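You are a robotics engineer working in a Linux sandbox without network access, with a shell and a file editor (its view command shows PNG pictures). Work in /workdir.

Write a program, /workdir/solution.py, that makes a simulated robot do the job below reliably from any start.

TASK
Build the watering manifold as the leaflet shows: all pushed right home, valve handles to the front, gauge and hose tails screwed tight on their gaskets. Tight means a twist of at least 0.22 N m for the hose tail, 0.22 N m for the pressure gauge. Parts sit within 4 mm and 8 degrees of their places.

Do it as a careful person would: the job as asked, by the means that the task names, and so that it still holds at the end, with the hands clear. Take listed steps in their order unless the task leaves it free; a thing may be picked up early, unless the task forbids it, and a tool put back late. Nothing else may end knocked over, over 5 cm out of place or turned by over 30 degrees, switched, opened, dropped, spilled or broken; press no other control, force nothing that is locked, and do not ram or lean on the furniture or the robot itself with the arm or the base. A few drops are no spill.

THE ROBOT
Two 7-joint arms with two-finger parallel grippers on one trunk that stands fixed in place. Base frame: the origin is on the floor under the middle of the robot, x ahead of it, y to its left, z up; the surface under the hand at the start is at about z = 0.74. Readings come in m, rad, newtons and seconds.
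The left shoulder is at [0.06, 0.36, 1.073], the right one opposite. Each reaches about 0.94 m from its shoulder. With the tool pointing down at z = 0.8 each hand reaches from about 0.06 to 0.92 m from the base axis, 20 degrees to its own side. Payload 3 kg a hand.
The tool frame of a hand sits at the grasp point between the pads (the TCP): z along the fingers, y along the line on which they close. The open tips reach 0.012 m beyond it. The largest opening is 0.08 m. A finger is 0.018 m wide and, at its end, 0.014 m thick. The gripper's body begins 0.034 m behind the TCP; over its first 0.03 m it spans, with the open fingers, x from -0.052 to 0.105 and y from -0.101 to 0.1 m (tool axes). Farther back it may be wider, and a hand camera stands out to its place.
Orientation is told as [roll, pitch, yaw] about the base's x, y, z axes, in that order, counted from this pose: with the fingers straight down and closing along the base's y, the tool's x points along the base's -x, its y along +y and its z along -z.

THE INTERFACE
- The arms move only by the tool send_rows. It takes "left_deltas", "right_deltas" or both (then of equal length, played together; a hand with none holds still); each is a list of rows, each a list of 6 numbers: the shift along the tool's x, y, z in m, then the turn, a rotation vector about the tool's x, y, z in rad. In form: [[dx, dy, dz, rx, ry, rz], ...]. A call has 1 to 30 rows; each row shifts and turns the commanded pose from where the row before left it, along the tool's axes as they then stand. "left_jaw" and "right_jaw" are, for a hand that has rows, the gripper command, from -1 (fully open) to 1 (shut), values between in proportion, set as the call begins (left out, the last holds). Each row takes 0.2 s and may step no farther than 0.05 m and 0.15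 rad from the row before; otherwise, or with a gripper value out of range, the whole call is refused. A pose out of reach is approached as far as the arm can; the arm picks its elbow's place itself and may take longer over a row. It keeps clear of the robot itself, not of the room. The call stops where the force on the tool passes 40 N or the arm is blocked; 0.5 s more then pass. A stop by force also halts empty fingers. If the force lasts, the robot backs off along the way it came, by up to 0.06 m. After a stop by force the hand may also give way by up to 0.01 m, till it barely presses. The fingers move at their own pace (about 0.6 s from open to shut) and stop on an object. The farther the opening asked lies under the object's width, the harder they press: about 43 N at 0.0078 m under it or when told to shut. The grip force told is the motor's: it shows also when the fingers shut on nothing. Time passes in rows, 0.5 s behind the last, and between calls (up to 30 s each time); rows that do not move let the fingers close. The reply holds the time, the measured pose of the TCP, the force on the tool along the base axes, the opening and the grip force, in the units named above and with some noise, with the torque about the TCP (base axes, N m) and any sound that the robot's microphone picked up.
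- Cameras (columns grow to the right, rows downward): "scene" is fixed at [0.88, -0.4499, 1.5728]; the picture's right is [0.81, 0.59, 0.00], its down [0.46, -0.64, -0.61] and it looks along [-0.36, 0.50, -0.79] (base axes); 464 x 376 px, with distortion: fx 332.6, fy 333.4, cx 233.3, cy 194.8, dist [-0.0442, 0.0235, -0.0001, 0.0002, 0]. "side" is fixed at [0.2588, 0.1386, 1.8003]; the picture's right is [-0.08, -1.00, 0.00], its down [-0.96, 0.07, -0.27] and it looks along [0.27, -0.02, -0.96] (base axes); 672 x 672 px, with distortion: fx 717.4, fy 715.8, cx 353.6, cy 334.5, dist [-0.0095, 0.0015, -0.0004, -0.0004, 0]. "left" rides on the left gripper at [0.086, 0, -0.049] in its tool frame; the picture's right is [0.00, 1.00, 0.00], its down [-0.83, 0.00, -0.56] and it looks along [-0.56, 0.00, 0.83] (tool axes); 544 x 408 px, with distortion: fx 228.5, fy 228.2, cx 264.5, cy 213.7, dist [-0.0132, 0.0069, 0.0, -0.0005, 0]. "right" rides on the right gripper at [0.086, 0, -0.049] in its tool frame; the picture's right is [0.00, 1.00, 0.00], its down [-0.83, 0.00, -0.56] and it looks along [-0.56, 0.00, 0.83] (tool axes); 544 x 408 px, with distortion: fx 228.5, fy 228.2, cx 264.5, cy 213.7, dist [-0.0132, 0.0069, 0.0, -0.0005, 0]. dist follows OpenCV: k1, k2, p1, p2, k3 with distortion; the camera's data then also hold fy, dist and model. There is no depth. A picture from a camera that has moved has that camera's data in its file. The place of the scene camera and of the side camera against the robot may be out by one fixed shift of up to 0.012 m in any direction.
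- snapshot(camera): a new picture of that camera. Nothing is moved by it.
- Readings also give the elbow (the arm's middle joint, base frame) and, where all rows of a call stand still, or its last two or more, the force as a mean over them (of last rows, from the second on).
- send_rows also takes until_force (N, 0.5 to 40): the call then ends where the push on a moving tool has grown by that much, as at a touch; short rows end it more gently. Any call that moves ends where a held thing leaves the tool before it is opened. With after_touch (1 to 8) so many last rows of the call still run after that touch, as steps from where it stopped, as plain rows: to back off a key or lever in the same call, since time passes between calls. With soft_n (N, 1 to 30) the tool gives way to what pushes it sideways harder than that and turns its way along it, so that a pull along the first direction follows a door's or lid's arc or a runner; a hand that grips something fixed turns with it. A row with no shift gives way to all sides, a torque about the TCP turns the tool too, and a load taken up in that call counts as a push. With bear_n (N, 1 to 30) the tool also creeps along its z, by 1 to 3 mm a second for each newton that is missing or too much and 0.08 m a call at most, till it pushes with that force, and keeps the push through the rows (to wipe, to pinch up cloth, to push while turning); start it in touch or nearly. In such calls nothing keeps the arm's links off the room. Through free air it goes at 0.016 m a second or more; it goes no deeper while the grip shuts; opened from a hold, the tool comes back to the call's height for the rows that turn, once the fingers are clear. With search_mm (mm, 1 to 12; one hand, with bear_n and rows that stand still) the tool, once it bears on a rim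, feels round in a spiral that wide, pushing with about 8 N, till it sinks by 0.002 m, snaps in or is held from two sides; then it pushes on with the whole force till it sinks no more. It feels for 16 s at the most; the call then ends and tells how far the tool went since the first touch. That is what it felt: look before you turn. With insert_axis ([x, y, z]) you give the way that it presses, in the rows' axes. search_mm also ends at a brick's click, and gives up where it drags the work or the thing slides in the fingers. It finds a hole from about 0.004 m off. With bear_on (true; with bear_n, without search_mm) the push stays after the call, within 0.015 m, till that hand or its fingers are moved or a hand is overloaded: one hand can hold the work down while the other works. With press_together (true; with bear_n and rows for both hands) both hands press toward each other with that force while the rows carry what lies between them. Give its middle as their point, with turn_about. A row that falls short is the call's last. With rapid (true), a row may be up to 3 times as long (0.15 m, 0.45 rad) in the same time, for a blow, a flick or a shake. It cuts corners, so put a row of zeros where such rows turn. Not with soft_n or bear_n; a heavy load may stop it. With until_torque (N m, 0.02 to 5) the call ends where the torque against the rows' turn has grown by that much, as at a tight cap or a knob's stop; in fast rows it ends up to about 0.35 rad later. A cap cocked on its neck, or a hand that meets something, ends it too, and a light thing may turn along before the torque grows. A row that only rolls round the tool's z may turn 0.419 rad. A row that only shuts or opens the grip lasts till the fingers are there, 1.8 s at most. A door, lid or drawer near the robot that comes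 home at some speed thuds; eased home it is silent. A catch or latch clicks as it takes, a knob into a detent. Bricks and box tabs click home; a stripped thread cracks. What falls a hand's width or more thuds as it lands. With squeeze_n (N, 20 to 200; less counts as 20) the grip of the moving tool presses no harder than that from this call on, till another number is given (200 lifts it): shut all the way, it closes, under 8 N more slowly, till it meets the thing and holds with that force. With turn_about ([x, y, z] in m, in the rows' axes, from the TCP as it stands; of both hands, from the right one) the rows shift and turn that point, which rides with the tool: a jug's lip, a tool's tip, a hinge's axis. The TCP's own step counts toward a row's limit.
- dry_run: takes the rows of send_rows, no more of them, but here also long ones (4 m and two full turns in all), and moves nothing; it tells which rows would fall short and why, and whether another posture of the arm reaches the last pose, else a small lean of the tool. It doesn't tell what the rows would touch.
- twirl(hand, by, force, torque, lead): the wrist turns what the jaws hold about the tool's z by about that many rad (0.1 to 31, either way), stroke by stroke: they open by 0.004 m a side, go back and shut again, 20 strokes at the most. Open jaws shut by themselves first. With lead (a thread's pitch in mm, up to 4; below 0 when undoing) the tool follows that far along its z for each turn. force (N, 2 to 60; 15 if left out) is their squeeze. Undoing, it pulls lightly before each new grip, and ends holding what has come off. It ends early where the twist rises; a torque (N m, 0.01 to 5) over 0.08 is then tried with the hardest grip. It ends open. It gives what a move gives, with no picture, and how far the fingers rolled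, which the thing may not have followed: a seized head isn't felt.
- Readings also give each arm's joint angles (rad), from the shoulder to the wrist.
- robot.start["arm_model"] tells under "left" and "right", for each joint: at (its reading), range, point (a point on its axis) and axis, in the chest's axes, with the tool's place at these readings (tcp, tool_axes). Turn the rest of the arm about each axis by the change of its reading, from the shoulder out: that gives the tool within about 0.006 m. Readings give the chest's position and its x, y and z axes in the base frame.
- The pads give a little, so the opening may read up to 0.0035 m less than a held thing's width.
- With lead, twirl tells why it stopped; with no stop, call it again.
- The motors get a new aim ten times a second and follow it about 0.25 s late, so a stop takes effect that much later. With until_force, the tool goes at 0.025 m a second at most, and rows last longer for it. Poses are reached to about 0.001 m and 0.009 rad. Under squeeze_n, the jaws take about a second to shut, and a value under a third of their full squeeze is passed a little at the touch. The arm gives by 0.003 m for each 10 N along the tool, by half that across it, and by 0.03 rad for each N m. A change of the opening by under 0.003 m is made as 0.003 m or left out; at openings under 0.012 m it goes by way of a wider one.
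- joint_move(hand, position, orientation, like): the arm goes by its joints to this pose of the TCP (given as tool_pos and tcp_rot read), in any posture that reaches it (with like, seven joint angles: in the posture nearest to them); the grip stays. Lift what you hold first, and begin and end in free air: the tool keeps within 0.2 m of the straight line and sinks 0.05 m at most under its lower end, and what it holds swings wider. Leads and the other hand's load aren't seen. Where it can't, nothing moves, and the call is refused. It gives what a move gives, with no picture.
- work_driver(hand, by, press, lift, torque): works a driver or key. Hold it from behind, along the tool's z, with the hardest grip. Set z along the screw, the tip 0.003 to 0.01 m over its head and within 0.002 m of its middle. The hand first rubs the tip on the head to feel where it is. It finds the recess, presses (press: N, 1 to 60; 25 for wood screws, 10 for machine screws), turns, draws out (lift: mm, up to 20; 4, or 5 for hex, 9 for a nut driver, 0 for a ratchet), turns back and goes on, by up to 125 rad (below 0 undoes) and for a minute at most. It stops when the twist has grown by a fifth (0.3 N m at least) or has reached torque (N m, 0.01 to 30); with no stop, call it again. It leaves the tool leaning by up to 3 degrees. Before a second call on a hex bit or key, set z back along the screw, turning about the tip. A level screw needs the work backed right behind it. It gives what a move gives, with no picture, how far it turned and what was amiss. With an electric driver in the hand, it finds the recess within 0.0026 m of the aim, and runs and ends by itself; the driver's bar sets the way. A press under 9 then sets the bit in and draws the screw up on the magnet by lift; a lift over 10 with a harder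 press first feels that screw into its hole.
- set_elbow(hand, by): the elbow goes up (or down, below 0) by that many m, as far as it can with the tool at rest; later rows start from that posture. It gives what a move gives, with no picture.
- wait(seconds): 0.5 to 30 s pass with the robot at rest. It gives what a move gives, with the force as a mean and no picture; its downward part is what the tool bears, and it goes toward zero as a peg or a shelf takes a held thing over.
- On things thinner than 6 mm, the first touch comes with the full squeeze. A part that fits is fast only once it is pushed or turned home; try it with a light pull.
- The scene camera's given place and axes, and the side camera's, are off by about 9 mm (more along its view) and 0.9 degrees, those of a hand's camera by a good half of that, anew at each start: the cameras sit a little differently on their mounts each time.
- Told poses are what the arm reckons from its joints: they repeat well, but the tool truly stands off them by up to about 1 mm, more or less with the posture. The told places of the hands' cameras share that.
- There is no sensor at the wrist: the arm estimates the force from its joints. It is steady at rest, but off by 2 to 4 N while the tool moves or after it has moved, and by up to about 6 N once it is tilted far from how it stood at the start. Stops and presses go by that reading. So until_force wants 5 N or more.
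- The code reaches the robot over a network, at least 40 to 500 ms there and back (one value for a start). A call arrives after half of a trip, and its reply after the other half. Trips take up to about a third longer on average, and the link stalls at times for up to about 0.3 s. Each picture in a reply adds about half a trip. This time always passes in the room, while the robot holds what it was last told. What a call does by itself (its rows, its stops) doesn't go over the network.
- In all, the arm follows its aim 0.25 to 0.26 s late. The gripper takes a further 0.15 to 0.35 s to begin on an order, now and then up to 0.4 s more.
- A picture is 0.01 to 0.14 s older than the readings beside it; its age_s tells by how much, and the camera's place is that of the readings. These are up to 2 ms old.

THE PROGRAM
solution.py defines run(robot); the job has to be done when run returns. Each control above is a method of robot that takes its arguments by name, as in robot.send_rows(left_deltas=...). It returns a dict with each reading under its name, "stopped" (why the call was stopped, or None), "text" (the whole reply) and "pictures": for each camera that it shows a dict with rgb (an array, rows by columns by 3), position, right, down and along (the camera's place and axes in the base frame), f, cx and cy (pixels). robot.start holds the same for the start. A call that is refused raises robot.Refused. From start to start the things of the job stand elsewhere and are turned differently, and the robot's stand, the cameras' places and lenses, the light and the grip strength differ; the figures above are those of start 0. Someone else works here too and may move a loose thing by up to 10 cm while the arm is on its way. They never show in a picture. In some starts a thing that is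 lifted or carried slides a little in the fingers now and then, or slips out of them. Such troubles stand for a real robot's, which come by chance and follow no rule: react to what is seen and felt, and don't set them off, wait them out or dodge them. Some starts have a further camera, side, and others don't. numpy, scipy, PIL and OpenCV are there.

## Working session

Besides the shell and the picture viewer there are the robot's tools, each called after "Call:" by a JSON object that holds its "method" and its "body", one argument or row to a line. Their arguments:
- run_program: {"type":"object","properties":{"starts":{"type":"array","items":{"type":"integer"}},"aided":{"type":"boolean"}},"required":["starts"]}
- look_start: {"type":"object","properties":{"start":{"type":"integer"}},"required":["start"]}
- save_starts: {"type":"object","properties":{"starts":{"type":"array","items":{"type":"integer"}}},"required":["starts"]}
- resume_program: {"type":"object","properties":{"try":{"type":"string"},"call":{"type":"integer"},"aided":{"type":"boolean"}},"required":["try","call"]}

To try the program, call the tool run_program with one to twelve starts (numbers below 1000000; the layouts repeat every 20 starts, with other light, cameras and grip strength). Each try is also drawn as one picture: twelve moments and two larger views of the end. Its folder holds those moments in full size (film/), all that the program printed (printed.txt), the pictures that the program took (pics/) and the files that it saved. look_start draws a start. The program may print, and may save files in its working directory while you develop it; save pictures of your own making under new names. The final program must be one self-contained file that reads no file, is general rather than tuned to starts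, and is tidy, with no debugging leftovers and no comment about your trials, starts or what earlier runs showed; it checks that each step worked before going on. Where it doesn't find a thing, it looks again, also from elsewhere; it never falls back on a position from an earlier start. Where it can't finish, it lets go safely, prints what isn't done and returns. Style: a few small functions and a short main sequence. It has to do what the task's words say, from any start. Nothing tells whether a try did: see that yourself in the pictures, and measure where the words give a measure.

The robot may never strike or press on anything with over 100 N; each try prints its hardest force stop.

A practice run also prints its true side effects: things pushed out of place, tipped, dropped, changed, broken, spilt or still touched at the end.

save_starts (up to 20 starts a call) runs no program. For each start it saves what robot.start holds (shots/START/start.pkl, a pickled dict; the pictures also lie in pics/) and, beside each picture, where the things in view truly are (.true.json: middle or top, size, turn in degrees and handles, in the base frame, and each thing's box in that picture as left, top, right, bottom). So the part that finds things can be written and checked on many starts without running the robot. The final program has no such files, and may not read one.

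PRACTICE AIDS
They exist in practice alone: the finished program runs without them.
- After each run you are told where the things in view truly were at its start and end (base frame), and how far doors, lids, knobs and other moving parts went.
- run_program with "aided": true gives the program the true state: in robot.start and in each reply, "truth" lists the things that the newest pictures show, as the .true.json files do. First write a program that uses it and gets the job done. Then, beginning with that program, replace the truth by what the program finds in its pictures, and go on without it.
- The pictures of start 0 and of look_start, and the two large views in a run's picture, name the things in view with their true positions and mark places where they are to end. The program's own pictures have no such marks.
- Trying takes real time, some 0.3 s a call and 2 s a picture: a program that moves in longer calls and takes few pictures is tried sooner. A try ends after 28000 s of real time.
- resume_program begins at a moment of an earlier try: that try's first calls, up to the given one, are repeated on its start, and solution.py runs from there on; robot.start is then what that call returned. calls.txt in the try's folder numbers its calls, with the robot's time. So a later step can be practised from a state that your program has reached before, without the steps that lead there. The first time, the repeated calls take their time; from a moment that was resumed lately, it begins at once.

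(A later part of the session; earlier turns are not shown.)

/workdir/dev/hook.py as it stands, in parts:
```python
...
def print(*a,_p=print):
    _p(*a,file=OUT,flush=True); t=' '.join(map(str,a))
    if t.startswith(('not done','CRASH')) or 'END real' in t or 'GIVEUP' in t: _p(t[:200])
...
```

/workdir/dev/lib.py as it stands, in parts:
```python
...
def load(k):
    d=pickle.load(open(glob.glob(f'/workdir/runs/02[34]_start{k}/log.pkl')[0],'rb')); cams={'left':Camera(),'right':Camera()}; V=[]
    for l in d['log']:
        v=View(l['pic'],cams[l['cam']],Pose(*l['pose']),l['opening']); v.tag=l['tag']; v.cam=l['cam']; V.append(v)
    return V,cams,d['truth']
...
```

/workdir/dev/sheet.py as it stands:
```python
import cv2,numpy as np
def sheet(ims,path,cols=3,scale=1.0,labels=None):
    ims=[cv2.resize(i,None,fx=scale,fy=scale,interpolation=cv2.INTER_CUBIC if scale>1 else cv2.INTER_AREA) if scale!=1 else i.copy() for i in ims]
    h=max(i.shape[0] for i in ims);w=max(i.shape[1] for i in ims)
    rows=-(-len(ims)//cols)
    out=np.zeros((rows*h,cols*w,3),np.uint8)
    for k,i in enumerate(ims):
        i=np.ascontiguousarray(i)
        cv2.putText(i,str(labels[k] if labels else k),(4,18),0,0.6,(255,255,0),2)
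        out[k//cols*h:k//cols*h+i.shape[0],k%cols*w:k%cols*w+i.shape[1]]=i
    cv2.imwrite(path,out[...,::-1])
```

```bash
cd /workdir; dev/build.sh; python -c "import solution" && wc solution.py; python -m pyflakes solution.py 2>&1 | head; sed -n 20,150p src/c_view.py; grep -n -i -E "truth|open\(|pickle|start [0-9]|trial" solution.py
```

```text
 1608  9580 78256 solution.py
python3.13: No module named pyflakes

def log_colour(rgb):
    r, g, b = np.moveaxis(np.log(rgb + 4), -1, 0)
    return np.stack([(r + g + b) / 3, r - g, b - g], -1)


class Camera:
    """What is learnt about a hand camera: how it sits on its mount and how it shows the table's green."""

    def __init__(self):
        self.mount, self.green = np.zeros(6), None

    def learn_green(self, views):
        spots = np.array(list(itertools.product(np.arange(0.32, 0.75, 0.01), np.arange(-0.4, 0.5, 0.01), [TABLE])))
        seen = np.vstack([log_colour(v.sample(v.rgb, v.project(spots[v.shows(spots)]))) for v in views])
        tint = seen[:, 1] + seen[:, 2]
        self.green = np.median(seen[tint < np.percentile(tint, 85)], axis=0)


class View:
    """A picture from a hand camera."""

    def __init__(self, picture, camera, tool, opening):
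        self.picture, self.camera = picture, camera
        u, _, vt = np.linalg.svd(np.stack([picture['right'], picture['down'], picture['along']], 1))
        self.told = Pose(np.array(picture['position']), u @ vt)
        self.rgb = cv2.GaussianBlur(picture['rgb'].astype(np.float32), (0, 0), 0.8)
        self.tones = self.rgb @ np.float32([[0.33, -1.2, 0.8], [0.34, 2.4, 0.0], [0.33, -1.2, -0.8]])
        self.tool, self.opening, self.cached = tool, opening, {}

    @property
    def pose(self):
        return self.told @ Pose(self.camera.mount[3:], turn(self.camera.mount[:3]))

    def project(self, points):
        p, lens = self.pose.inverse() @ points, self.picture
        x, y = [np.clip(p[..., k] / np.maximum(p[..., 2], 1e-3), -3, 3) for k in (0, 1)]
        k1, k2, p1, p2, k3 = lens['dist']
        r = x * x + y * y
        gain = 1 + np.minimum(r, 3) * (k1 + np.minimum(r, 3) * k2)
        return np.stack([lens['f'] * (x * gain + 2 * p1 * x * y + p2 * (r + 2 * x * x)) + lens['cx'],
                         lens['fy'] * (y * gain + p1 * (r + 2 * y * y) + 2 * p2 * x * y) + lens['cy']], -1)

    @staticmethod
    def sample(image, pixels):
        if pixels.size == 0:
            return np.zeros(pixels.shape[:-1] + image.shape[2:], np.float32)
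        grid = pixels.astype(np.float32).reshape(len(pixels), -1, 2)
        return cv2.remap(image, grid, None, cv2.INTER_LINEAR).reshape(pixels.shape[:-1] + image.shape[2:])

    def open_view(self):
        """1 where the hand itself is not in the way."""
        key = ('open', *self.camera.mount)
        if key not in self.cached:
            mask = np.ones(self.rgb.shape[:2], np.float32)
            for box in hand_boxes(self.opening)[:5]:
                pixels = self.project(self.tool @ corners([box]))
                cv2.fillConvexPoly(mask, cv2.convexHull(np.round(pixels).astype(np.int32)), 0)
            size = 7 if self.camera.mount.any() else 31
            self.cached[key] = cv2.erode(mask, np.ones((size, size)), borderValue=0)
        return self.cached[key]

    def shows(self, points):
        return self.sample(self.open_view(), self.project(points)) > 0.99

    def paints(self):
        """For each pixel, how likely each paint is. A thin dark line counts as black, however blurred."""
        if 'paints' not in self.cached:
            colour, like = log_colour(self.rgb) - self.camera.green, []
            for first, last, spread, lightness in PAINTS.values():
                run, tint = np.subtract(last, first), colour[..., 1:] - first
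                beside = tint - np.clip(tint @ run / (run @ run), 0, 1)[..., None] * run
                beyond = colour[..., 0] - np.clip(colour[..., 0], *lightness)
                like.append((1 + (beside ** 2).sum(-1) / spread ** 2 / 6 + (beyond / 0.35) ** 2) ** -4)
            dip = cv2.morphologyEx(colour[..., 0], cv2.MORPH_BLACKHAT, np.ones((9, 9)))
            line = np.clip(dip / 0.4 - 0.5, 0, 1)
            shares = like / (sum(like) + 0.01) * (1 - line)
            shares[HUES['black']] += line
            self.cached['paints'] = np.moveaxis(shares, 0, -1).astype(np.float32, order='C')
        return self.cached['paints']

    def edges_near(self, points, directions, reach):
        """The picture's edges within reach (pixels) of a contour: pixel, normal and strength of each."""
        pixels = self.project(points)
        along = unit(self.project(points + directions * 0.0005) - pixels)
        normals = along[:, ::-1] * [1, -1]
        offsets = np.arange(-reach - 1.5, reach + 1.6, 0.5)
        lines = pixels[:, None] + offsets[:, None] * normals[:, None]
        tones = sum(self.sample(self.tones, lines + k * along[:, None]) for k in (-1, 0, 1)) / 3
        slope = np.linalg.norm(tones[:, 4:] - tones[:, :-4], axis=-1) / (tones[..., 0].mean(1, keepdims=True) + 25)
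        left, middle, right = slope[:, :-2], slope[:, 1:-1], slope[:, 2:]
        offsets = offsets[3:-3]
        peaks = np.minimum(middle, 0.25) * ((middle >= left) & (middle > right)) * np.exp(-0.5 * (offsets / reach) ** 2)
        best = (np.arange(len(points)), peaks.argmax(1))
        fine = 0.25 * (left - right)[best] / np.minimum((left + right - 2 * middle)[best], -1e-6)
        found = pixels + (offsets[best[1]] + np.clip(fine, -0.25, 0.25))[:, None] * normals
        return found, normals, np.where(peaks[best] > 0, np.clip(middle[best] / 0.12 - 0.25, 0, 1), 0)


def fit_edges(views, shapes, place, values, spread, reaches=(4, 3, 2, 1.5)):
    """Adjusts values till the shapes, at the poses that place(values) gives, lie on the pictures' edges.

    spread tells how far off each value may be. Returns the values and the share of the contours that was met.
    """
    first = np.array(values, float)
    steps, met = np.zeros(len(first)), 0.0
    for reach in reaches:
        matches = []
        for (k, pose), view in itertools.product(enumerate(place(first + steps * spread)), views):
            points, directions = shapes[k].contour(pose.inverse() @ view.pose.pos)
            shown = view.shows(pose @ points)
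            if shown.sum() > 5:
                matches.append((view, k, points[shown],
                                *view.edges_near(pose @ points[shown], directions[shown] @ pose.rot.T, reach)))
        if not matches:
            break
        weights = np.concatenate([match[-1] for match in matches])

        def misses(steps):
            poses = place(first + steps * spread)
            return np.concatenate([((view.project(poses[k] @ points) - found) * normals).sum(1)
                                   for view, k, points, found, normals, _ in matches])

        def residuals(steps):
            miss = misses(steps) / (0.25 * reach)
            return np.r_[np.sign(miss) * np.sqrt(weights * np.log1p(miss ** 2)), steps]

        steps = least_squares(residuals, steps, max_nfev=12).x
        met = np.mean(weights * (np.abs(misses(steps)) < 1))
    place(first + steps * spread)
    return first + steps * spread, met
```

Call:
{"method": "run_program", "body": {
  "starts": [42,44,48,49]
}}

```text
start 42: the program ran to its end; ended at 1897 s after 712 calls; force stops 0; side effects: none; picture: runs/087_start42/film.png
truly, at the start (base frame, m): white riser middle [0.315, 0.234, 0.775], turned -1.0 degrees; red outlet valve middle [0.638, 0.215, 0.778], turned 47.0 degrees; black gasket middle [0.469, 0.053, 0.761], turned -95.0 degrees; white riser middle [0.651, 0.013, 0.775], turned 44.0 degrees; blue outlet valve middle [0.515, 0.313, 0.778], turned 24.0 degrees; black gasket middle [0.464, -0.012, 0.761], turned -95.0 degrees; white riser middle [0.513, 0.153, 0.775], turned -164.0 degrees; yellow outlet valve middle [0.439, 0.224, 0.778], turned -56.0 degrees; black gasket middle [0.458, -0.077, 0.761], turned -95.0 degrees; white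 riser middle [0.309, -0.173, 0.775], turned 89.0 degrees; threaded adaptor middle [0.648, -0.229, 0.765], turned -136.0 degrees; black gasket middle [0.452, -0.141, 0.761], turned -95.0 degrees; grey stop end middle [0.649, -0.091, 0.754], turned 7.0 degrees; hose tail middle [0.35, -0.08, 0.761], turned -102.0 degrees; hose tail middle [0.422, -0.266, 0.754], turned -174.0 degrees; hose tail middle [0.341, -0.257, 0.761], turned -64.0 degrees
truly, at the end (base frame, m): white riser middle [0.568, -0.193, 0.83], turned -45.0 degrees; red outlet valve middle [0.557, 0.092, 0.879], turned -91.0 degrees; black gasket middle [0.568, -0.003, 0.905], turned -130.0 degrees; white riser middle [0.568, 0.092, 0.83], turned 60.0 degrees; blue outlet valve middle [0.557, -0.003, 0.879], turned -91.0 degrees; black gasket middle [0.568, -0.098, 0.905], turned -136.0 degrees; white riser middle [0.568, -0.003, 0.83], turned -165.0 degrees; yellow outlet valve middle [0.557, -0.098, 0.879], turned -91.0 degrees; black gasket middle [0.568, -0.192, 0.879], turned -88.0 degrees; white riser middle [0.568, -0.098, 0.83], turned 105.0 degrees; threaded adaptor middle [0.568, -0.192, 0.866], turned -107.0 degrees; black gasket middle [0.567, 0.092, 0.905], turned -107.0 degrees; grey stop end middle [0.568, -0.259, 0.776], turned -180.0 degrees; hose tail middle [0.568, 0.092, 0.928], turned -103.0 degrees; hose tail middle [0.568, -0.098, 0.928], turned 34.0 degrees; hose tail middle [0.568, -0.003, 0.928], turned -62.0 degrees

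start 44: the program ran to its end; ended at 2262 s after 1086 calls; force stops 0; side effects: none; picture: runs/087_start44/film.png
truly, at the start (base frame, m): white riser middle [0.624, 0.365, 0.775], turned 35.0 degrees; red outlet valve middle [0.714, 0.267, 0.778], turned 163.0 degrees; black gasket middle [0.52, 0.236, 0.761], turned -88.0 degrees; white riser middle [0.755, 0.092, 0.775], turned -179.0 degrees; blue outlet valve middle [0.692, 0.377, 0.778], turned 166.0 degrees; black gasket middle [0.523, 0.171, 0.761], turned -88.0 degrees; white riser middle [0.393, 0.142, 0.775], turned -83.0 degrees; yellow outlet valve middle [0.417, 0.23, 0.778], turned -86.0 degrees; black gasket middle [0.525, 0.106, 0.761], turned -88.0 degrees; white riser middle [0.46, 0.317, 0.775], turned 35.0 degrees; threaded adaptor middle [0.356, 0.065, 0.765], turned -55.0 degrees; black gasket middle [0.528, 0.041, 0.761], turned -88.0 degrees; grey stop end middle [0.729, 0.031, 0.754], turned 69.0 degrees; hose tail middle [0.449, 0.064, 0.761], turned -100.0 degrees; hose tail middle [0.517, -0.079, 0.754], turned 7.0 degrees; hose tail middle [0.365, -0.111, 0.754], turned -162.0 degrees
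truly, at the end (base frame, m): white riser middle [0.618, 0.242, 0.83], turned 0.0 degrees; red outlet valve middle [0.608, 0.242, 0.879], turned -91.0 degrees; black gasket middle [0.618, 0.242, 0.905], turned -133.0 degrees; white riser middle [0.618, -0.043, 0.83], turned 165.0 degrees; blue outlet valve middle [0.607, 0.147, 0.879], turned -90.0 degrees; black gasket middle [0.618, 0.052, 0.905], turned -135.0 degrees; white riser middle [0.618, 0.052, 0.83], turned -120.0 degrees; yellow outlet valve middle [0.607, 0.052, 0.879], turned -90.0 degrees; black gasket middle [0.617, 0.148, 0.905], turned -138.0 degrees; white riser middle [0.618, 0.147, 0.83], turned 15.0 degrees; threaded adaptor middle [0.618, -0.043, 0.866], turned -66.0 degrees; black gasket middle [0.618, -0.042, 0.879], turned -124.0 degrees; grey stop end middle [0.618, -0.109, 0.776], turned 180.0 degrees; hose tail middle [0.618, 0.242, 0.928], turned -97.0 degrees; hose tail middle [0.618, 0.147, 0.928], turned -77.0 degrees; hose tail middle [0.618, 0.052, 0.928], turned 154.0 degrees
fitting the stop end: the stop end is not seen in its place
fitting the stop end: the stop end is not seen in its place
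fitting the hose tail: the hose tail is not seen in its place
fitting the hose tail: the hose tail is not seen where it should be

start 48: the program ran to its end; ended at 1911 s after 741 calls; force stops 0; side effects: none; picture: runs/087_start48/film.png
truly, at the start (base frame, m): white riser middle [0.395, 0.488, 0.775], turned 111.0 degrees; red outlet valve middle [0.581, 0.393, 0.778], turned -91.0 degrees; black gasket middle [0.394, 0.26, 0.761], turned -86.0 degrees; white riser middle [0.27, 0.3, 0.775], turned 148.0 degrees; blue outlet valve middle [0.576, 0.477, 0.778], turned -126.0 degrees; black gasket middle [0.399, 0.196, 0.761], turned -86.0 degrees; white riser middle [0.583, 0.053, 0.775], turned 68.0 degrees; yellow outlet valve middle [0.385, 0.386, 0.778], turned -112.0 degrees; black gasket middle [0.404, 0.131, 0.761], turned -86.0 degrees; white riser middle [0.615, 0.206, 0.775], turned 164.0 degrees; threaded adaptor middle [0.426, -0.014, 0.765], turned -126.0 degrees; black gasket middle [0.409, 0.066, 0.761], turned -86.0 degrees; grey stop end middle [0.36, -0.141, 0.754], turned -18.0 degrees; hose tail middle [0.27, 0.156, 0.761], turned -77.0 degrees; hose tail middle [0.322, 0.045, 0.754], turned 81.0 degrees; hose tail middle [0.298, -0.043, 0.754], turned -73.0 degrees
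truly, at the end (base frame, m): white riser middle [0.518, 0.008, 0.83], turned 28.0 degrees; red outlet valve middle [0.507, 0.293, 0.879], turned -91.0 degrees; black gasket middle [0.518, 0.007, 0.879], turned -73.0 degrees; white riser middle [0.518, 0.102, 0.83], turned 134.0 degrees; blue outlet valve middle [0.507, 0.198, 0.879], turned -91.0 degrees; black gasket middle [0.517, 0.102, 0.905], turned -73.0 degrees; white riser middle [0.518, 0.293, 0.83], turned 87.0 degrees; yellow outlet valve middle [0.507, 0.103, 0.879], turned -90.0 degrees; black gasket middle [0.518, 0.198, 0.905], turned -76.0 degrees; white riser middle [0.518, 0.197, 0.83], turned 164.0 degrees; threaded adaptor middle [0.518, 0.007, 0.866], turned -127.0 degrees; black gasket middle [0.517, 0.293, 0.905], turned -108.0 degrees; grey stop end middle [0.518, -0.06, 0.776], turned -179.0 degrees; hose tail middle [0.518, 0.293, 0.928], turned -104.0 degrees; hose tail middle [0.518, 0.103, 0.928], turned 148.0 degrees; hose tail middle [0.518, 0.198, 0.928], turned 13.0 degrees

start 49: the program ran to its end; ended at 1287 s after 629 calls; force stops 0; side effects: mf pipe on the floor; picture: runs/087_start49/film.png
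truly, at the start (base frame, m): white riser middle [0.414, 0.254, 0.775], turned 121.0 degrees; red outlet valve middle [0.769, 0.279, 0.778], turned -11.0 degrees; black gasket middle [0.55, 0.134, 0.761], turned -86.0 degrees; white riser middle [0.807, 0.143, 0.775], turned -34.0 degrees; blue outlet valve middle [0.658, 0.263, 0.778], turned -79.0 degrees; black gasket middle [0.555, 0.07, 0.761], turned -86.0 degrees; white riser middle [0.483, -0.121, 0.775], turned 133.0 degrees; yellow outlet valve middle [0.553, 0.228, 0.778], turned -75.0 degrees; black gasket middle [0.56, 0.005, 0.761], turned -86.0 degrees; white riser middle [0.756, 0.069, 0.775], turned 116.0 degrees; threaded adaptor middle [0.521, -0.218, 0.765], turned -87.0 degrees; black gasket middle [0.565, -0.06, 0.761], turned -86.0 degrees; grey stop end middle [0.754, -0.097, 0.754], turned -64.0 degrees; hose tail middle [0.572, -0.152, 0.761], turned -129.0 degrees; hose tail middle [0.418, -0.068, 0.761], turned -90.0 degrees; hose tail middle [0.535, -0.294, 0.761], turned -127.0 degrees
truly, at the end (base frame, m): white riser middle [0.185, 0.302, 0.013], turned 77.0 degrees; red outlet valve middle [0.769, 0.279, 0.778], turned -11.0 degrees; black gasket middle [0.55, 0.134, 0.761], turned -86.0 degrees; white riser middle [0.668, 0.048, 0.83], turned -48.0 degrees; blue outlet valve middle [0.658, 0.263, 0.778], turned -79.0 degrees; black gasket middle [0.555, 0.07, 0.761], turned -86.0 degrees; white riser middle [0.668, 0.142, 0.83], turned 150.0 degrees; yellow outlet valve middle [0.553, 0.228, 0.778], turned -75.0 degrees; black gasket middle [0.56, 0.005, 0.761], turned -86.0 degrees; white riser middle [0.668, -0.048, 0.83], turned 101.0 degrees; threaded adaptor middle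 [0.476, -0.19, 0.765], turned -21.0 degrees; black gasket middle [0.565, -0.06, 0.761], turned -86.0 degrees; grey stop end middle [0.668, -0.209, 0.776], turned 0.0 degrees; hose tail middle [0.592, -0.115, 0.761], turned -108.0 degrees; hose tail middle [0.418, -0.068, 0.761], turned -90.0 degrees; hose tail middle [0.535, -0.294, 0.761], turned -127.0 degrees
fitting the stop end: the part has slipped out of the right hand
fitting the stop end: the stop end is not seen in its place
fitting the riser: the part has slipped out of the right hand
fitting the riser: no riser is in sight
fitting the riser: no riser is in sight
fitting the riser: no riser is in sight
fitting the riser: no riser is in sight
fitting the riser: no riser is in sight
fitting the riser: no riser is in sight
fitting the riser: the riser is not where it was
fitting the riser: no riser is in sight
fitting the riser: no riser is in sight
fitting the riser: no riser is in sight
fitting the riser: no riser is in sight
fitting the riser: no riser is in sight
not done: riser, red valve, blue valve, yellow valve, adaptor, gasket, gasket, gasket, gasket, hose tail, hose tail, hose tail, gauge
```

```bash
cd /workdir; cp solution.py /tmp/solution_087.py; for d in runs/087*; do echo $d; cat $d/printed.txt | cut -c1-200; done
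```

```text
runs/087_start42
runs/087_start44
fitting the stop end: the stop end is not seen in its place
fitting the stop end: the stop end is not seen in its place
fitting the hose tail: the hose tail is not seen in its place
fitting the hose tail: the hose tail is not seen where it should be
runs/087_start48
runs/087_start49
fitting the stop end: the part has slipped out of the right hand
fitting the stop end: the stop end is not seen in its place
fitting the riser: the part has slipped out of the right hand
fitting the riser: no riser is in sight
fitting the riser: no riser is in sight
fitting the riser: no riser is in sight
fitting the riser: no riser is in sight
fitting the riser: no riser is in sight
fitting the riser: no riser is in sight
fitting the riser: the riser is not where it was
fitting the riser: no riser is in sight
fitting the riser: no riser is in sight
fitting the riser: no riser is in sight
fitting the riser: no riser is in sight
fitting the riser: no riser is in sight
not done: riser, red valve, blue valve, yellow valve, adaptor, gasket, gasket, gasket, gasket, hose tail, hose tail, hose tail, gauge
```

View /workdir/runs/087_start44/film.png

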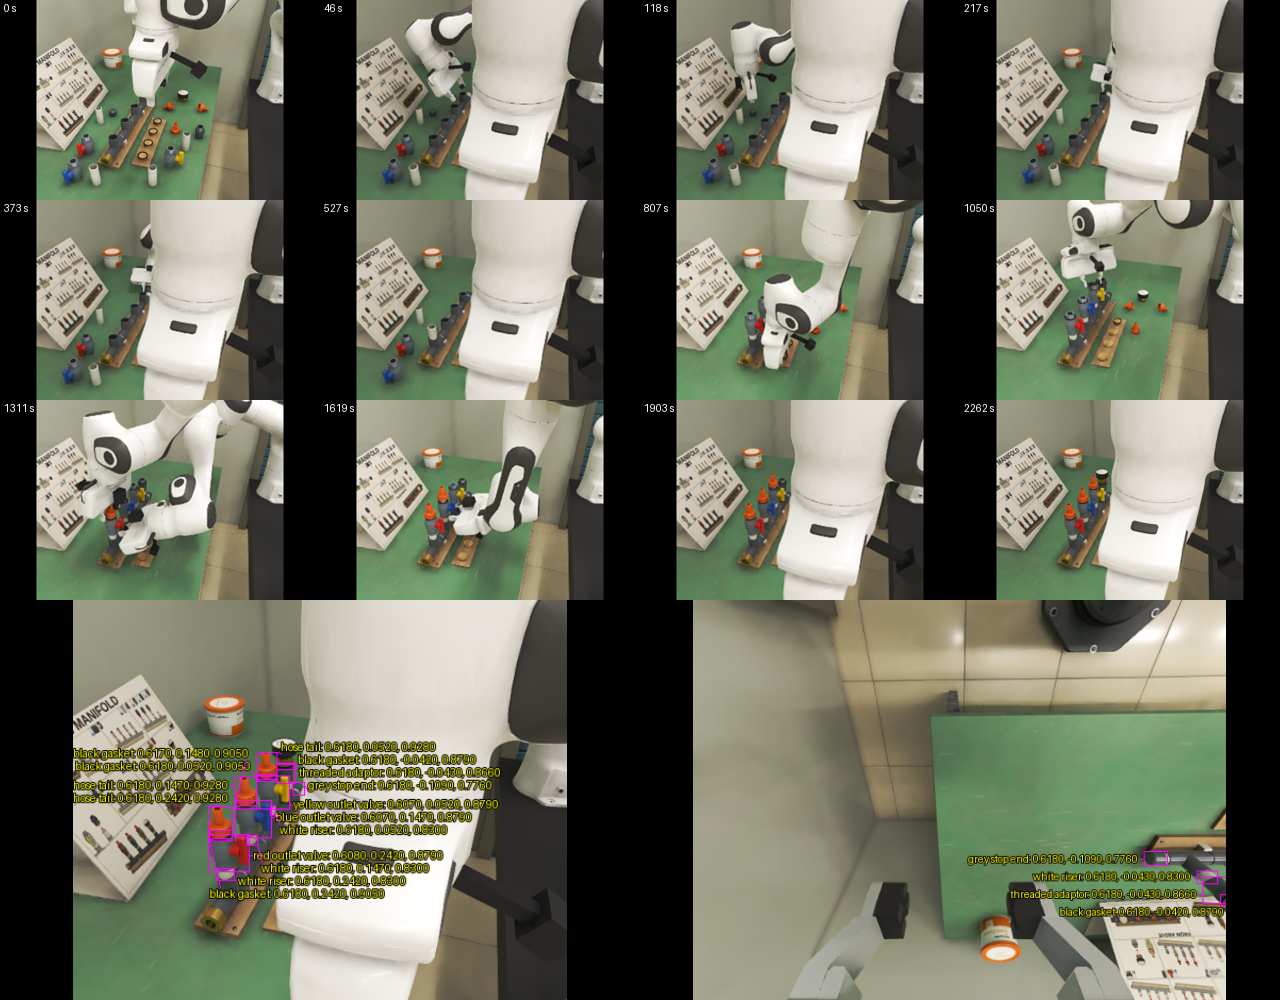

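```bash
cd /workdir; ls runs/087_start49/pics | wc -l; ls runs/087_start49/pics | grep png | head -80 | tr '\n' ' '; cat runs/087_start49/pics/$(ls runs/087_start49/pics | grep json | sed -n 30p) | head -c 700; echo; awk '{print $1,$2,$4}' runs/087_start49/calls.txt | sed -n 40,260p | awk '{printf "%s:%s:%s ",$1,$2,substr($3,1,2)}'
```

```text
432
000_left.png 000_right.png 000_scene.png 000_side.png 004_left.png 006_left.png 009_left.png 011_left.png 014_left.png 018_right.png 020_right.png 023_right.png 025_right.png 028_right.png 031_right.png 033_right.png 035_right.png 038_right.png 040_right.png 044_left.png 047_left.png 049_left.png 052_left.png 054_left.png 058_right.png 063_right.png 077_right.png 080_right.png 084_left.png 086_left.png 088_left.png 091_left.png 093_left.png 097_right.png 099_right.png 101_right.png 104_right.png 106_right.png 110_right.png 114_right.png 121_right.png 129_right.png 139_right.png 141_right.png 145_left.png 147_left.png 149_left.png 151_left.png 154_left.png 157_right.png 159_right.png 161_right.png 164_right.png 166_right.png 170_right.png 174_right.png 180_right.png 184_right.png 188_right.png 194_right.png 200_right.png 202_right.png 207_right.png 219_left.png 221_left.png 223_left.png 225_left.png 227_left.png 230_left.png 232_left.png 235_right.png 237_right.png 239_right.png 241_right.png 243_right.png 247_left.png 251_left.png 256_left.png 265_left.png 267_left.png {"position": [0.5745, 0.3868, 1.1259], "right": [-0.2997, 0.954, -0.0034], "down": [0.9528, 0.2995, 0.049], "along": [0.0477, 0.0114, -0.9988], "f": 228.5, "cx": 264.5, "cy": 213.7, "fy": 228.2, "dist": [-0.0132, 0.0069, 0.0, -0.0005, 0], "model": "radial", "age_s": 0.041}
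40:70.2:se 41:70.3:sn 42:73.3:se 43:73.4:sn 44:94.0:se 45:97.6:se 46:97.7:sn 47:98.7:se 48:101.3:se 49:102.9:se 50:103.0:sn 51:104.7:se 52:105.8:se 53:107.0:se 54:107.8:se 55:109.6:se 56:110.4:se 57:111.6:se 58:113.3:se 59:114.3:se 60:115.3:se 61:117.9:se 62:118.0:sn 63:121.2:se 64:121.3:sn 65:125.7:se 66:128.0:se 67:128.1:sn 68:130.3:se 69:130.3:sn 70:133.6:se 71:133.6:sn 72:136.7:se 73:136.8:sn 74:138.8:se 75:138.9:sn 76:142.9:se 77:144.5:se 78:144.5:sn 79:146.6:se 80:146.7:sn 81:149.7:se 82:149.8:sn 83:152.8:se 84:152.9:sn 85:155.1:se 86:155.2:sn 87:173.1:se 88:173.9:se 89:174.0:sn 90:174.9:se 91:177.3:se 92:178.8:se 93:178.8:sn 94:180.5:se 95:181.8:se 96:188.3:se 97:189.5:se 98:190.7:se 99:190.8:sn 100:196.6:se 101:198.0:se 102:203.9:se 103:206.4:se 104:207.6:se 105:209.3:se 106:209.4:sn 107:211.3:se 108:213.1:se 109:213.8:se 110:215.0:se 111:216.8:se 112:218.2:se 113:219.2:se 114:222.0:se 115:222.0:sn 116:225.3:se 117:225.4:sn 118:229.7:se 119:231.5:se 120:231.6:sn 121:233.6:se 122:233.7:sn 123:236.7:se 124:236.8:sn 125:240.1:se 126:240.1:sn 127:242.2:se 128:242.2:sn 129:245.7:se 130:247.5:se 131:247.6:sn 132:249.6:se 133:249.7:sn 134:252.7:se 135:252.8:sn 136:256.1:se 137:256.1:sn 138:258.2:se 139:258.3:sn 140:273.1:se 141:273.9:se 142:274.0:sn 143:274.9:se 144:277.5:se 145:278.7:se 146:278.8:sn 147:279.7:se 148:282.4:se 149:284.1:se 150:285.8:se 151:286.6:se 152:286.7:sn 153:288.4:se 154:292.9:se 155:293.0:sn 156:294.0:se 157:296.6:se 158:297.7:se 159:297.8:sn 160:299.5:se 161:300.5:se 162:303.1:se 163:304.2:se 164:304.2:sn 165:307.3:se 166:309.5:se 167:312.3:se 168:313.5:se 169:315.4:se 170:315.4:sn 171:318.6:se 172:318.7:sn 173:319.7:se 174:322.2:se 175:323.9:se 176:324.0:sn 177:325.7:se 178:327.0:se 179:327.8:se 180:329.5:se 181:330.3:se 182:331.3:se 183:333.1:se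 184:334.1:se 185:340.3:se 186:345.1:se 187:345.1:sn 188:348.4:se 189:348.5:sn 190:352.8:se 191:352.9:sn 192:355.0:se 193:355.0:sn 194:358.1:se 195:358.1:sn 196:361.4:se 197:361.5:sn 198:363.5:se 199:363.6:sn 200:367.2:se 201:368.8:se 202:368.9:sn 203:370.9:se 204:371.0:sn 205:374.2:se 206:374.2:sn 207:377.3:se 208:377.4:sn 209:379.4:se 210:379.5:sn 211:408.4:se 212:413.4:se 213:413.5:sn 214:414.5:se 215:417.1:se 216:418.7:se 217:418.8:sn 218:420.5:se 219:421.5:se 220:423.1:se 221:424.0:se 222:424.0:sn 223:427.3:se 224:428.1:se 225:429.0:se 226:431.2:se 227:433.5:se 228:434.7:se 229:436.5:se 230:436.5:sn 231:438.5:se 232:438.6:sn 233:439.7:se 234:442.1:se 235:443.8:se 236:443.9:sn 237:445.6:se 238:446.8:se 239:448.6:se 240:449.3:se 241:449.4:sn 242:452.8:se 243:453.6:se 244:454.4:se 245:455.2:se 246:456.0:se 247:456.8:se 248:458.9:se 249:461.2:se 250:462.4:se 251:464.1:se 252:464.2:sn 253:465.8:se 254:467.6:se 255:468.5:se 256:469.3:se 257:471.1:se 258:471.9:se 259:477.1:se 260:477.9:se 
```

```bash
cd /workdir; cat > dev/pics.py <<'P'
import sys,glob,json,cv2,numpy as np
def table(run):
    d=f'/workdir/runs/{run}'; F=[f for f in sorted(glob.glob(d+'/pics/*.png'),key=lambda f:int(f.split('/')[-1].split('_')[0])) if not f.split('/')[-1].startswith('000')]
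    C=[l.split() for l in open(d+'/calls.txt') if 'snapshot' in l]
    return [(int(c[0]),float(c[1]),f,json.load(open(f[:-3]+'json'))) for c,f in zip(C,F)]
if __name__=='__main__':
    T=table(sys.argv[1])
    if sys.argv[2]=='ls':
        for k,(c,t,f,j) in enumerate(T):
            if float(sys.argv[3])<=t<=float(sys.argv[4]): print('v%d #%d %ds %s %s'%(k,c,t,f.split('_')[-1][0],(np.array(j['position'])*1000).astype(int)),end=' | ')
    else:
        ims=[]
        for k in map(int,sys.argv[2:]):
            c,t,f,j=T[k]; im=cv2.imread(f); im=np.clip(im*(150/np.percentile(im,80)),0,255).astype(np.uint8).copy()
            cv2.putText(im,f"v{k} #{c} {t:.0f}s {f.split('_')[-1][:-4]}",(5,18),0,0.6,(0,255,255),2); ims.append(im)
        while len(ims)%3: ims.append(ims[0]*0)
        cv2.imwrite('/workdir/v/a.png',np.vstack([np.hstack(ims[i:i+3]) for i in range(0,len(ims),3)]))
P
python dev/pics.py 087_start49 ls 270 640; echo; awk '{print $1,$2,$4}' runs/087_start49/calls.txt | sed -n 260,310p | awk '{printf "%s:%s:%s ",$1,$2,substr($3,1,2)}'
```

```text
v50 #142 274s r [ 668 -146  903] | v51 #146 278s r [ 668 -147  841] | v52 #152 286s r [ 668 -126  884] | v53 #155 293s r [ 407 -165  907] | v54 #159 297s r [ 410 -165  847] | v55 #164 304s r [607  81 954] | v56 #170 315s r [607  81 951] | v57 #172 318s r [371 179 907] | v58 #176 324s r [373 178 848] | v59 #187 345s l [600 101 995] | v60 #189 348s l [601  -8 995] | v61 #191 352s l [ 339  398 1115] | v62 #193 355s l [ 575  383 1126] | v63 #195 358s l [ 672  299 1127] | v64 #197 361s l [ 576   83 1127] | v65 #199 363s l [ 339  118 1114] | v66 #202 368s r [ 341 -396 1115] | v67 #204 371s r [ 576 -384 1127] | v68 #206 374s r [ 673 -298 1127] | v69 #208 377s r [ 576  -84 1126] | v70 #210 379s r [ 340 -118 1114] | v71 #213 413s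 l [722 164 907] | v72 #217 418s l [723 165 846] | v73 #222 424s l [593  91 954] | v74 #230 436s l [592  92 950] | v75 #232 438s l [671  90 906] | v76 #236 443s l [672  90 846] | v77 #241 449s l [592  -4 954] | v78 #252 464s l [592  -4 950] | v79 #264 484s r [603 -88 995] | v80 #266 487s r [ 603 -199  995] | v81 #269 494s l [ 336  425 1116] | v82 #271 496s l [ 572  404 1126] | v83 #273 499s l [ 690  307 1127] | v84 #275 502s l [ 572  103 1127] | v85 #277 504s l [ 336  146 1114] | v86 #280 509s r [ 337 -424 1115] | v87 #282 511s r [ 572 -404 1125] | v88 #284 515s r [ 692 -307 1126] | v89 #286 518s r [ 573 -104 1126] | v90 #288 520s r [ 337 -146 1115] | v91 #297 553s r [602 -88 995] | v92 #299 556s r [ 602 -199  995] | v93 #302 563s l [ 337  434 1115] | v94 #304 565s l [ 573  412 1126] | v95 #306 568s l [ 698  308 1126] | v96 #308 571s l [ 573  111 1126] | v97 #310 573s l [ 337  155 1115] | v98 #313 579s r [ 339 -434 1115] | v99 #315 581s r [ 574 -412 1126] | v100 #317 584s r [ 700 -308 1126] | v101 #319 587s r [ 574 -112 1125] | v102 #321 589s r [ 339 -156 1115] | v103 #330 622s r [603 -88 995] | v104 #332 625s r [ 602 -199  995] | v105 #335 631s l [ 340  393 1115] | v106 #337 634s l [ 576  380 1126] | v107 #339 637s l [ 669  296 1126] | 
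260:477.9:se 261:479.3:jo 262:480.1:se 263:484.3:se 264:484.4:sn 265:487.6:se 266:487.7:sn 267:492.4:se 268:494.0:se 269:494.1:sn 270:496.1:se 271:496.2:sn 272:499.2:se 273:499.3:sn 274:502.4:se 275:502.5:sn 276:504.7:se 277:504.8:sn 278:508.1:se 279:509.6:se 280:509.7:sn 281:511.8:se 282:511.8:sn 283:514.9:se 284:515.0:sn 285:518.0:se 286:518.1:sn 287:520.3:se 288:520.4:sn 289:544.2:se 290:546.0:se 291:546.8:se 292:547.6:se 293:549.4:se 294:550.1:se 295:551.1:se 296:553.5:se 297:553.6:sn 298:556.9:se 299:556.9:sn 300:561.6:se 301:563.2:se 302:563.3:sn 303:565.3:se 304:565.4:sn 305:568.4:se 306:568.5:sn 307:571.6:se 308:571.7:sn 309:573.8:se 310:573.9:sn 
```

```bash
cd /workdir; grep -H -B1 -E "not where it was|not seen where" runs/06[5-9]*/full.txt runs/070*/full.txt runs/081*/full.txt | grep -v '^--' | sed -E 's/runs.//; s/.full.txt//; s/ +/ /g; s/cost.*yaws \S+ \S+//' | cut -c1-170; python dev/pics.py 087_start49 ls 90 275; python dev/pics.py 087_start49 57 58 61 20 21 22 23 28 31
```

```text
066_start29- 170 #85 push_on riser right tilt 0>0  [ 481.4 -120.1 740. ] -> [665.7 143.5 795. ]
066_start29:fitting the riser: the adaptor is not where it was
066_start31- 322 #180 push_on blue valve left tilt 0>0  [512.3 439.9 740. ] -> [618.3 147.7 841. ]
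066_start31:fitting the blue valve: the blue valve is not where it was
067_start36- 425 #230 push_on adaptor left tilt 0>0  [368. -80. 741.] -> [617.2 8. 841. ]
067_start36:fitting the adaptor: the adaptor is not where it was
068_start38-1190 #618 v94 take gasket met 0.07 [339.9 701.8 767.4] d [0. 0. 0.] [0. 0. 0.] true [0.569, 0.142, 0.905] y-76 t0
068_start38:fitting the gasket: the gasket is not seen where it should be
068_start38-1470 #745 v128 take gasket met 0.13 [357. 684.8 765.2] d [0. 0. 0.] [0. 0. 0.] true [0.569, 0.142, 0.905] y-76 t0
068_start38:fitting the gasket: the gasket is not seen where it should be
068_start38-1742 #862 v162 take gasket met 0.13 [357. 684.9 765.2] d [0. 0. 0.] [0. 0. 0.] true [0.569, 0.142, 0.905] y-76 t0
068_start38:fitting the gasket: the gasket is not seen where it should be
068_start38-2023 #989 v196 take gasket met 0.14 [354.9 685. 765.2] d [0. 0. 0.] [0. 0. 0.] true [0.569, 0.142, 0.905] y-76 t0
068_start38:fitting the gasket: the gasket is not seen where it should be
069_start37-1199 #669 v116 take hose tail met 0.20 [ 435.4 -246.8 740. ] d [0. 0. 0.] [0. 0. 0.] true [0.434, -0.237, 0.761] y85 t0
069_start37:fitting the hose tail: the hose tail is not seen where it should be
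069_start39-1055 #564 screw_on hose tail right tilt 0>0  [290.3 105.2 740. ] -> [518.1 198.2 906.5]
069_start39:fitting the hose tail: the hose tail is not where it was
070_start28-1544 #823 v160 take gasket met 0.15 [170.5 181.8 762.2] d [0. 0. 0.] [0. 0. 0.] true [0.429, 0.235, 0.749] y82 t24
070_start28:fitting the gasket: the gasket is not seen where it should be
070_start39-1586 #954 v141 take gasket met 0.25 [171. -7.7 765.3] d [0. 0. 0.] [0. 0. 0.] true [0.185, 0.023, 0.831] y2 t91
070_start39:fitting the gasket: the gasket is not seen where it should be
070_start39-2059 #1192 v197 take gasket met 0.29 [169.4 -14.3 762.8] d [0. 0. 0.] [0. 0. 0.] true [0.182, 0.017, 0.828] y2 t90
070_start39:fitting the gasket: the gasket is not seen where it should be
070_start39-2329 #1321 v231 take gasket met 0.35 [171. -8.7 765.6] d [0. 0. 0.] [0. 0. 0.] true [0.185, 0.02, 0.831] y-2 t90
070_start39:fitting the gasket: the gasket is not seen where it should be
070_start39-2518 #1425 v254 take gasket met 0.27 [172. -18.9 768.6] d [0. 0. 0.] [0. 0. 0.] true [0.516, 0.234, 0.794] y133 t180
070_start39:fitting the gasket: the gasket is not seen where it should be
081_start28- 349 #182 push_on blue valve left tilt 0>0  [585.3 470.4 740. ] -> [518.4 197.1 841. ]
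081_start28:fitting the blue valve: the blue valve is not where it was
v20 #46 97s r [ 557 -293  894] | v21 #50 103s r [ 556 -292  834] | v22 #62 118s r [ 603 -139  976] | v23 #64 121s r [ 603 -250  976] | v24 #67 128s l [ 337  402 1115] | v25 #69 130s l [ 574  386 1125] | v26 #71 133s l [ 673  300 1127] | v27 #73 136s l [ 575   85 1126] | v28 #75 138s l [ 338  122 1114] | v29 #78 144s r [ 339 -401 1114] | v30 #80 146s r [ 575 -386 1125] | v31 #82 149s r [ 675 -301 1126] | v32 #84 152s r [ 575  -86 1127] | v33 #86 155s r [ 339 -121 1114] | v34 #89 174s r [ 823 -167  827] | v35 #93 178s r [ 825 -168  765] | v36 #99 190s r [ 644 -267  871] | v37 #106 209s r [ 642 -219  923] | v38 #115 222s r [ 603 -139  976] | v39 #117 225s r [ 602 -249  976] | v40 #120 231s l [ 341  447 1114] | v41 #122 233s l [ 577  421 1126] | v42 #124 236s l [ 708  307 1126] | v43 #126 240s l [ 576  120 1126] | v44 #128 242s l [ 341  168 1115] | v45 #131 247s r [ 343 -448 1114] | v46 #133 249s r [ 578 -421 1126] | v47 #135 252s r [ 710 -307 1126] | v48 #137 256s r [ 578 -121 1126] | v49 #139 258s r [ 343 -169 1114] | v50 #142 274s r [ 668 -146  903] | 
```

View /workdir/v/a.png

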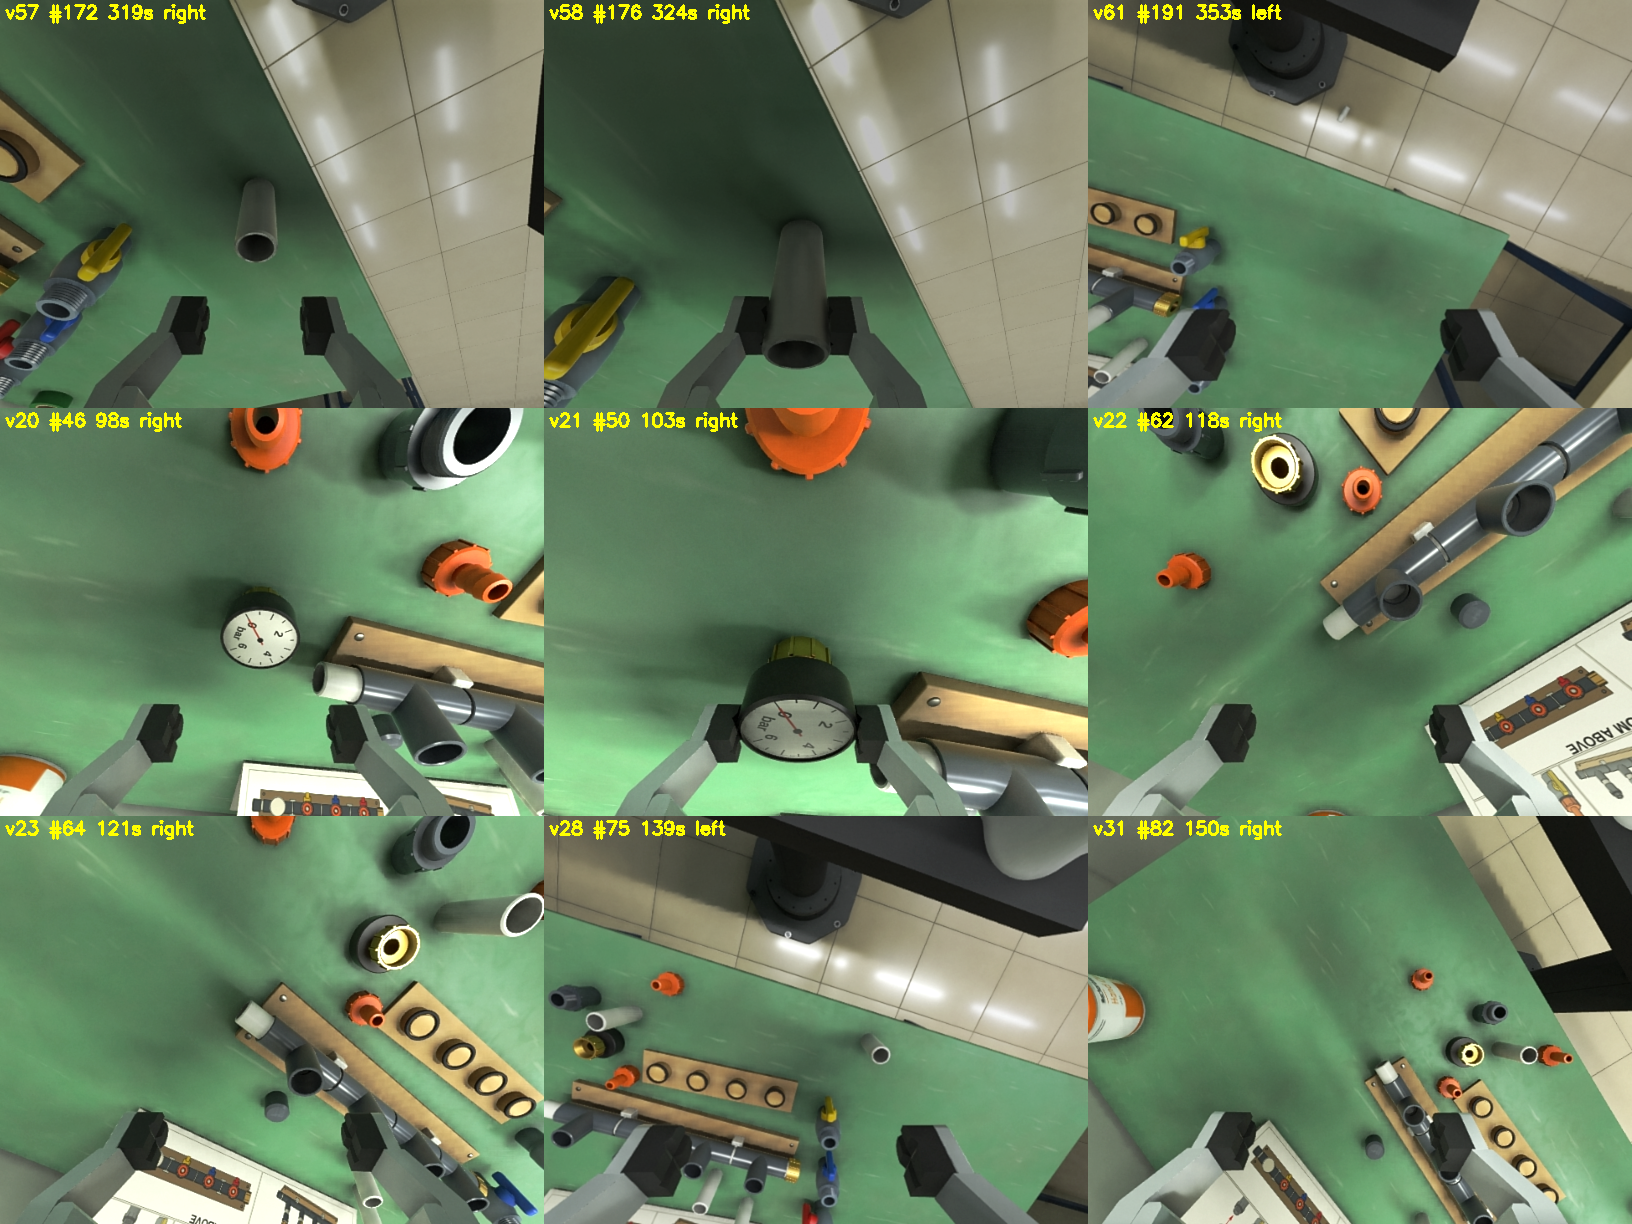

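```bash
cd /workdir; python dev/pics.py 087_start44 ls 90 420 | tr '|' '\n' | grep -v -E " 11[12][0-9]\]" | tr '\n' '|'; echo; python dev/pics.py 087_start44 ls 1150 1950 | tr '|' '\n' | grep -v -E " 11[12][0-9]\]" | tr '\n' '|'; cat dev/lib.py | head -50
```

```text
v20 #47 119s r [655 -14 862] | v21 #51 124s r [660 -20 803] | v22 #62 156s r [ 576 -206  917] | v23 #66 161s r [ 579 -203  857] | v24 #77 180s r [ 478 -338  899] | v25 #81 185s r [ 486 -339  838] | v26 #86 195s r [609 -92 845] | v27 #95 224s r [ 609 -113  859] | v28 #110 259s r [609 -58 907] | v29 #119 271s r [552 -37 976] | v30 #121 274s r [ 552 -149  976] | v41 #146 332s r [ 530 -230  823] | v42 #150 338s r [ 533 -229  762] | v43 #155 347s r [ 618 -174  873] | v44 #163 380s r [ 615 -108  930] | v45 #172 392s r [552 -38 977] | v46 #174 395s r [ 551 -149  975] | |
v105 #714 1191s l [386 123 866] | v106 #718 1196s l [388 123 806] | v107 #723 1203s l [ 557  303 1008] | v108 #743 1235s l [ 531  242 1041] | v109 #747 1240s l [532 242 981] | v110 #753 1349s l [ 674  303 1023] | v111 #774 1388s l [ 553  297 1107] | v112 #776 1391s l [ 552  187 1107] | v123 #818 1459s l [ 557  302 1033] | v124 #822 1464s l [557 302 974] | v125 #826 1480s l [ 592  323 1023] | v126 #841 1511s r [427 -89 863] | v127 #845 1516s r [429 -88 804] | v128 #856 1538s r [ 569 -233  841] | v129 #860 1544s r [ 567 -229  780] | v130 #872 1571s r [ 509 -273  866] | v131 #876 1576s r [ 502 -274  806] | v132 #881 1584s r [ 556   87 1009] | v133 #908 1631s r [ 560   87 1042] | v134 #912 1636s r [558  88 981] | v135 #918 1754s r [ 627   60 1022] | v136 #930 1777s l [ 376 -106  917] | v137 #934 1783s l [ 376 -108  857] | v138 #948 1808s l [ 438 -217  866] | v139 #957 1820s l [ 550  108 1105] | v140 #959 1823s l [ 551   -3 1106] | v151 #985 1877s l [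 413 -224  867] | v152 #989 1883s l [ 412 -224  807] | v153 #994 1890s l [ 557  112 1010] | v154 #1012 1928s r [ 557   -7 1040] | v155 #1016 1932s r [557  -6 981] | |import glob,pickle,sys,time
sys.path.insert(0,'/workdir/dev')
from sheet import sheet
for f in sorted(glob.glob('/workdir/src/*.py')): exec(compile(open(f).read(),f,'exec'))
np.set_printoptions(precision=4,suppress=True,linewidth=220)
CAMT=Pose(np.array([0.086,0,-0.049]),np.array([[0,1,0],[-0.829,0,-0.559],[-0.559,0,0.829]]).T)
def mkview(l,cams,opening=0.08):
    v=View(l['pic'],cams[l['cam']],None,l.get('opening',l.get('read',{}).get(l['cam']+'_width',opening))); v.tool=v.told@CAMT.inverse(); v.tag=l['tag']; v.cam=l['cam']; return v
def overlay(v,items,k=4,half=70,centre=None):
    c=v.project(items[0][1]@items[0][0].inside.mean(0)) if centre is None else centre; c=np.round(c).astype(int); hx,hy=half if isinstance(half,tuple) else (half,half)
    M=np.array([[k,0,-(c[0]-hx)*k],[0,k,-(c[1]-hy)*k]],float); im=cv2.warpAffine(v.picture['rgb'],M,(2*hx*k,2*hy*k),flags=cv2.INTER_CUBIC)
    im=np.clip(im*(130/max(np.percentile(im,80),1)),0,255).astype(np.uint8)
    for sh,pose in items:
        P,_=sh.contour(pose.inverse()@v.pose.pos); P=pose@P; P=P[v.shows(P)]
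        for u in (v.project(P)-c+[hx,hy])*k: cv2.circle(im,(int(round(u[0])),int(round(u[1]))),1,(255,0,255),-1)
    return im
NAMES={'white riser':'riser','red outlet valve':'red valve','blue outlet valve':'blue valve','yellow outlet valve':'yellow valve','threaded adaptor':'adaptor','grey stop end':'stop end','hose tail':'hose tail','black gasket':'gasket','pressure gauge':'gauge'}
def load(k):
    d=pickle.load(open(glob.glob(f'/workdir/runs/02[34]_start{k}/log.pkl')[0],'rb')); cams={'left':Camera(),'right':Camera()}; V=[]
    for l in d['log']:
        v=View(l['pic'],cams[l['cam']],Pose(*l['pose']),l['opening']); v.tag=l['tag']; v.cam=l['cam']; V.append(v)
    return V,cams,d['truth']
def loadcal(k):
    V,cams,T=load(k); c=pickle.load(open(f'/workdir/dev/cal/{k}.pkl','rb'))
    for n in cams: cams[n].mount=c['mount'][n]; cams[n].green=c['green'][n]
    return V,cams,T,Thing('manifold',Pose(*c['M'])),Thing('peg strip',Pose(*c['S']))
def truth_things(T):
    out=[]
    for t in T:
        if t['name'] not in NAMES or 'gasket' in t['name'] or t['tilt']>20: continue
        n=NAMES[t['name']]; c=t['centre']; p=frame(c[0],c[1],TABLE,deg(t['yaw']-90))
        if 'valve' in n: p=p.moved(-0.0105*p.rot[:,0])
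        out.append(Thing(n,p))
    return out
def first_hit(shape,eye,pts):
    d=unit(pts-eye); r=np.linalg.norm(pts-eye,axis=1); s=np.arange(-0.07,0.002,0.001)
    P=pts[:,None]+d[:,None]*s[:,None]; D=np.array([p.distance(P) for p in shape.pieces]); hit=(D.min(0)<=0).argmax(1)
    return D[:,np.arange(len(pts)),hit].argmin(0)
def edge_stats(samples,reach=2.5):
    """samples: (view, shape, pose). Prints for each circle/side of the model how far the picture's edge lies off, in mm."""
    from collections import defaultdict
    D=defaultdict(list)
    for v,sh,pose in samples:
        P,Dr=sh.contour(pose.inverse()@v.pose.pos); ok=v.shows(pose@P); P,Dr=P[ok],Dr[ok]
        if len(P)<5: continue
        f,n,w=v.edges_near(pose@P,Dr@pose.rot.T,reach); u=v.project(pose@P); miss=((f-u)*n).sum(1)
        pc=np.argmin([np.abs(p.distance(P))+1*(np.min(np.linalg.norm(p.edges()[None,:,:3]-P[:,None],axis=-1),1)>1e-6) for p in sh.pieces],0)
        for j in set(pc):
            m=pc==j; p=sh.pieces[j]
            if isinstance(p,Slab):
```

```bash
cd /workdir; python dev/pics.py 087_start44 25 26 27 28 29 41 43 44 45 110 111 138
```

```text
(no output)
```

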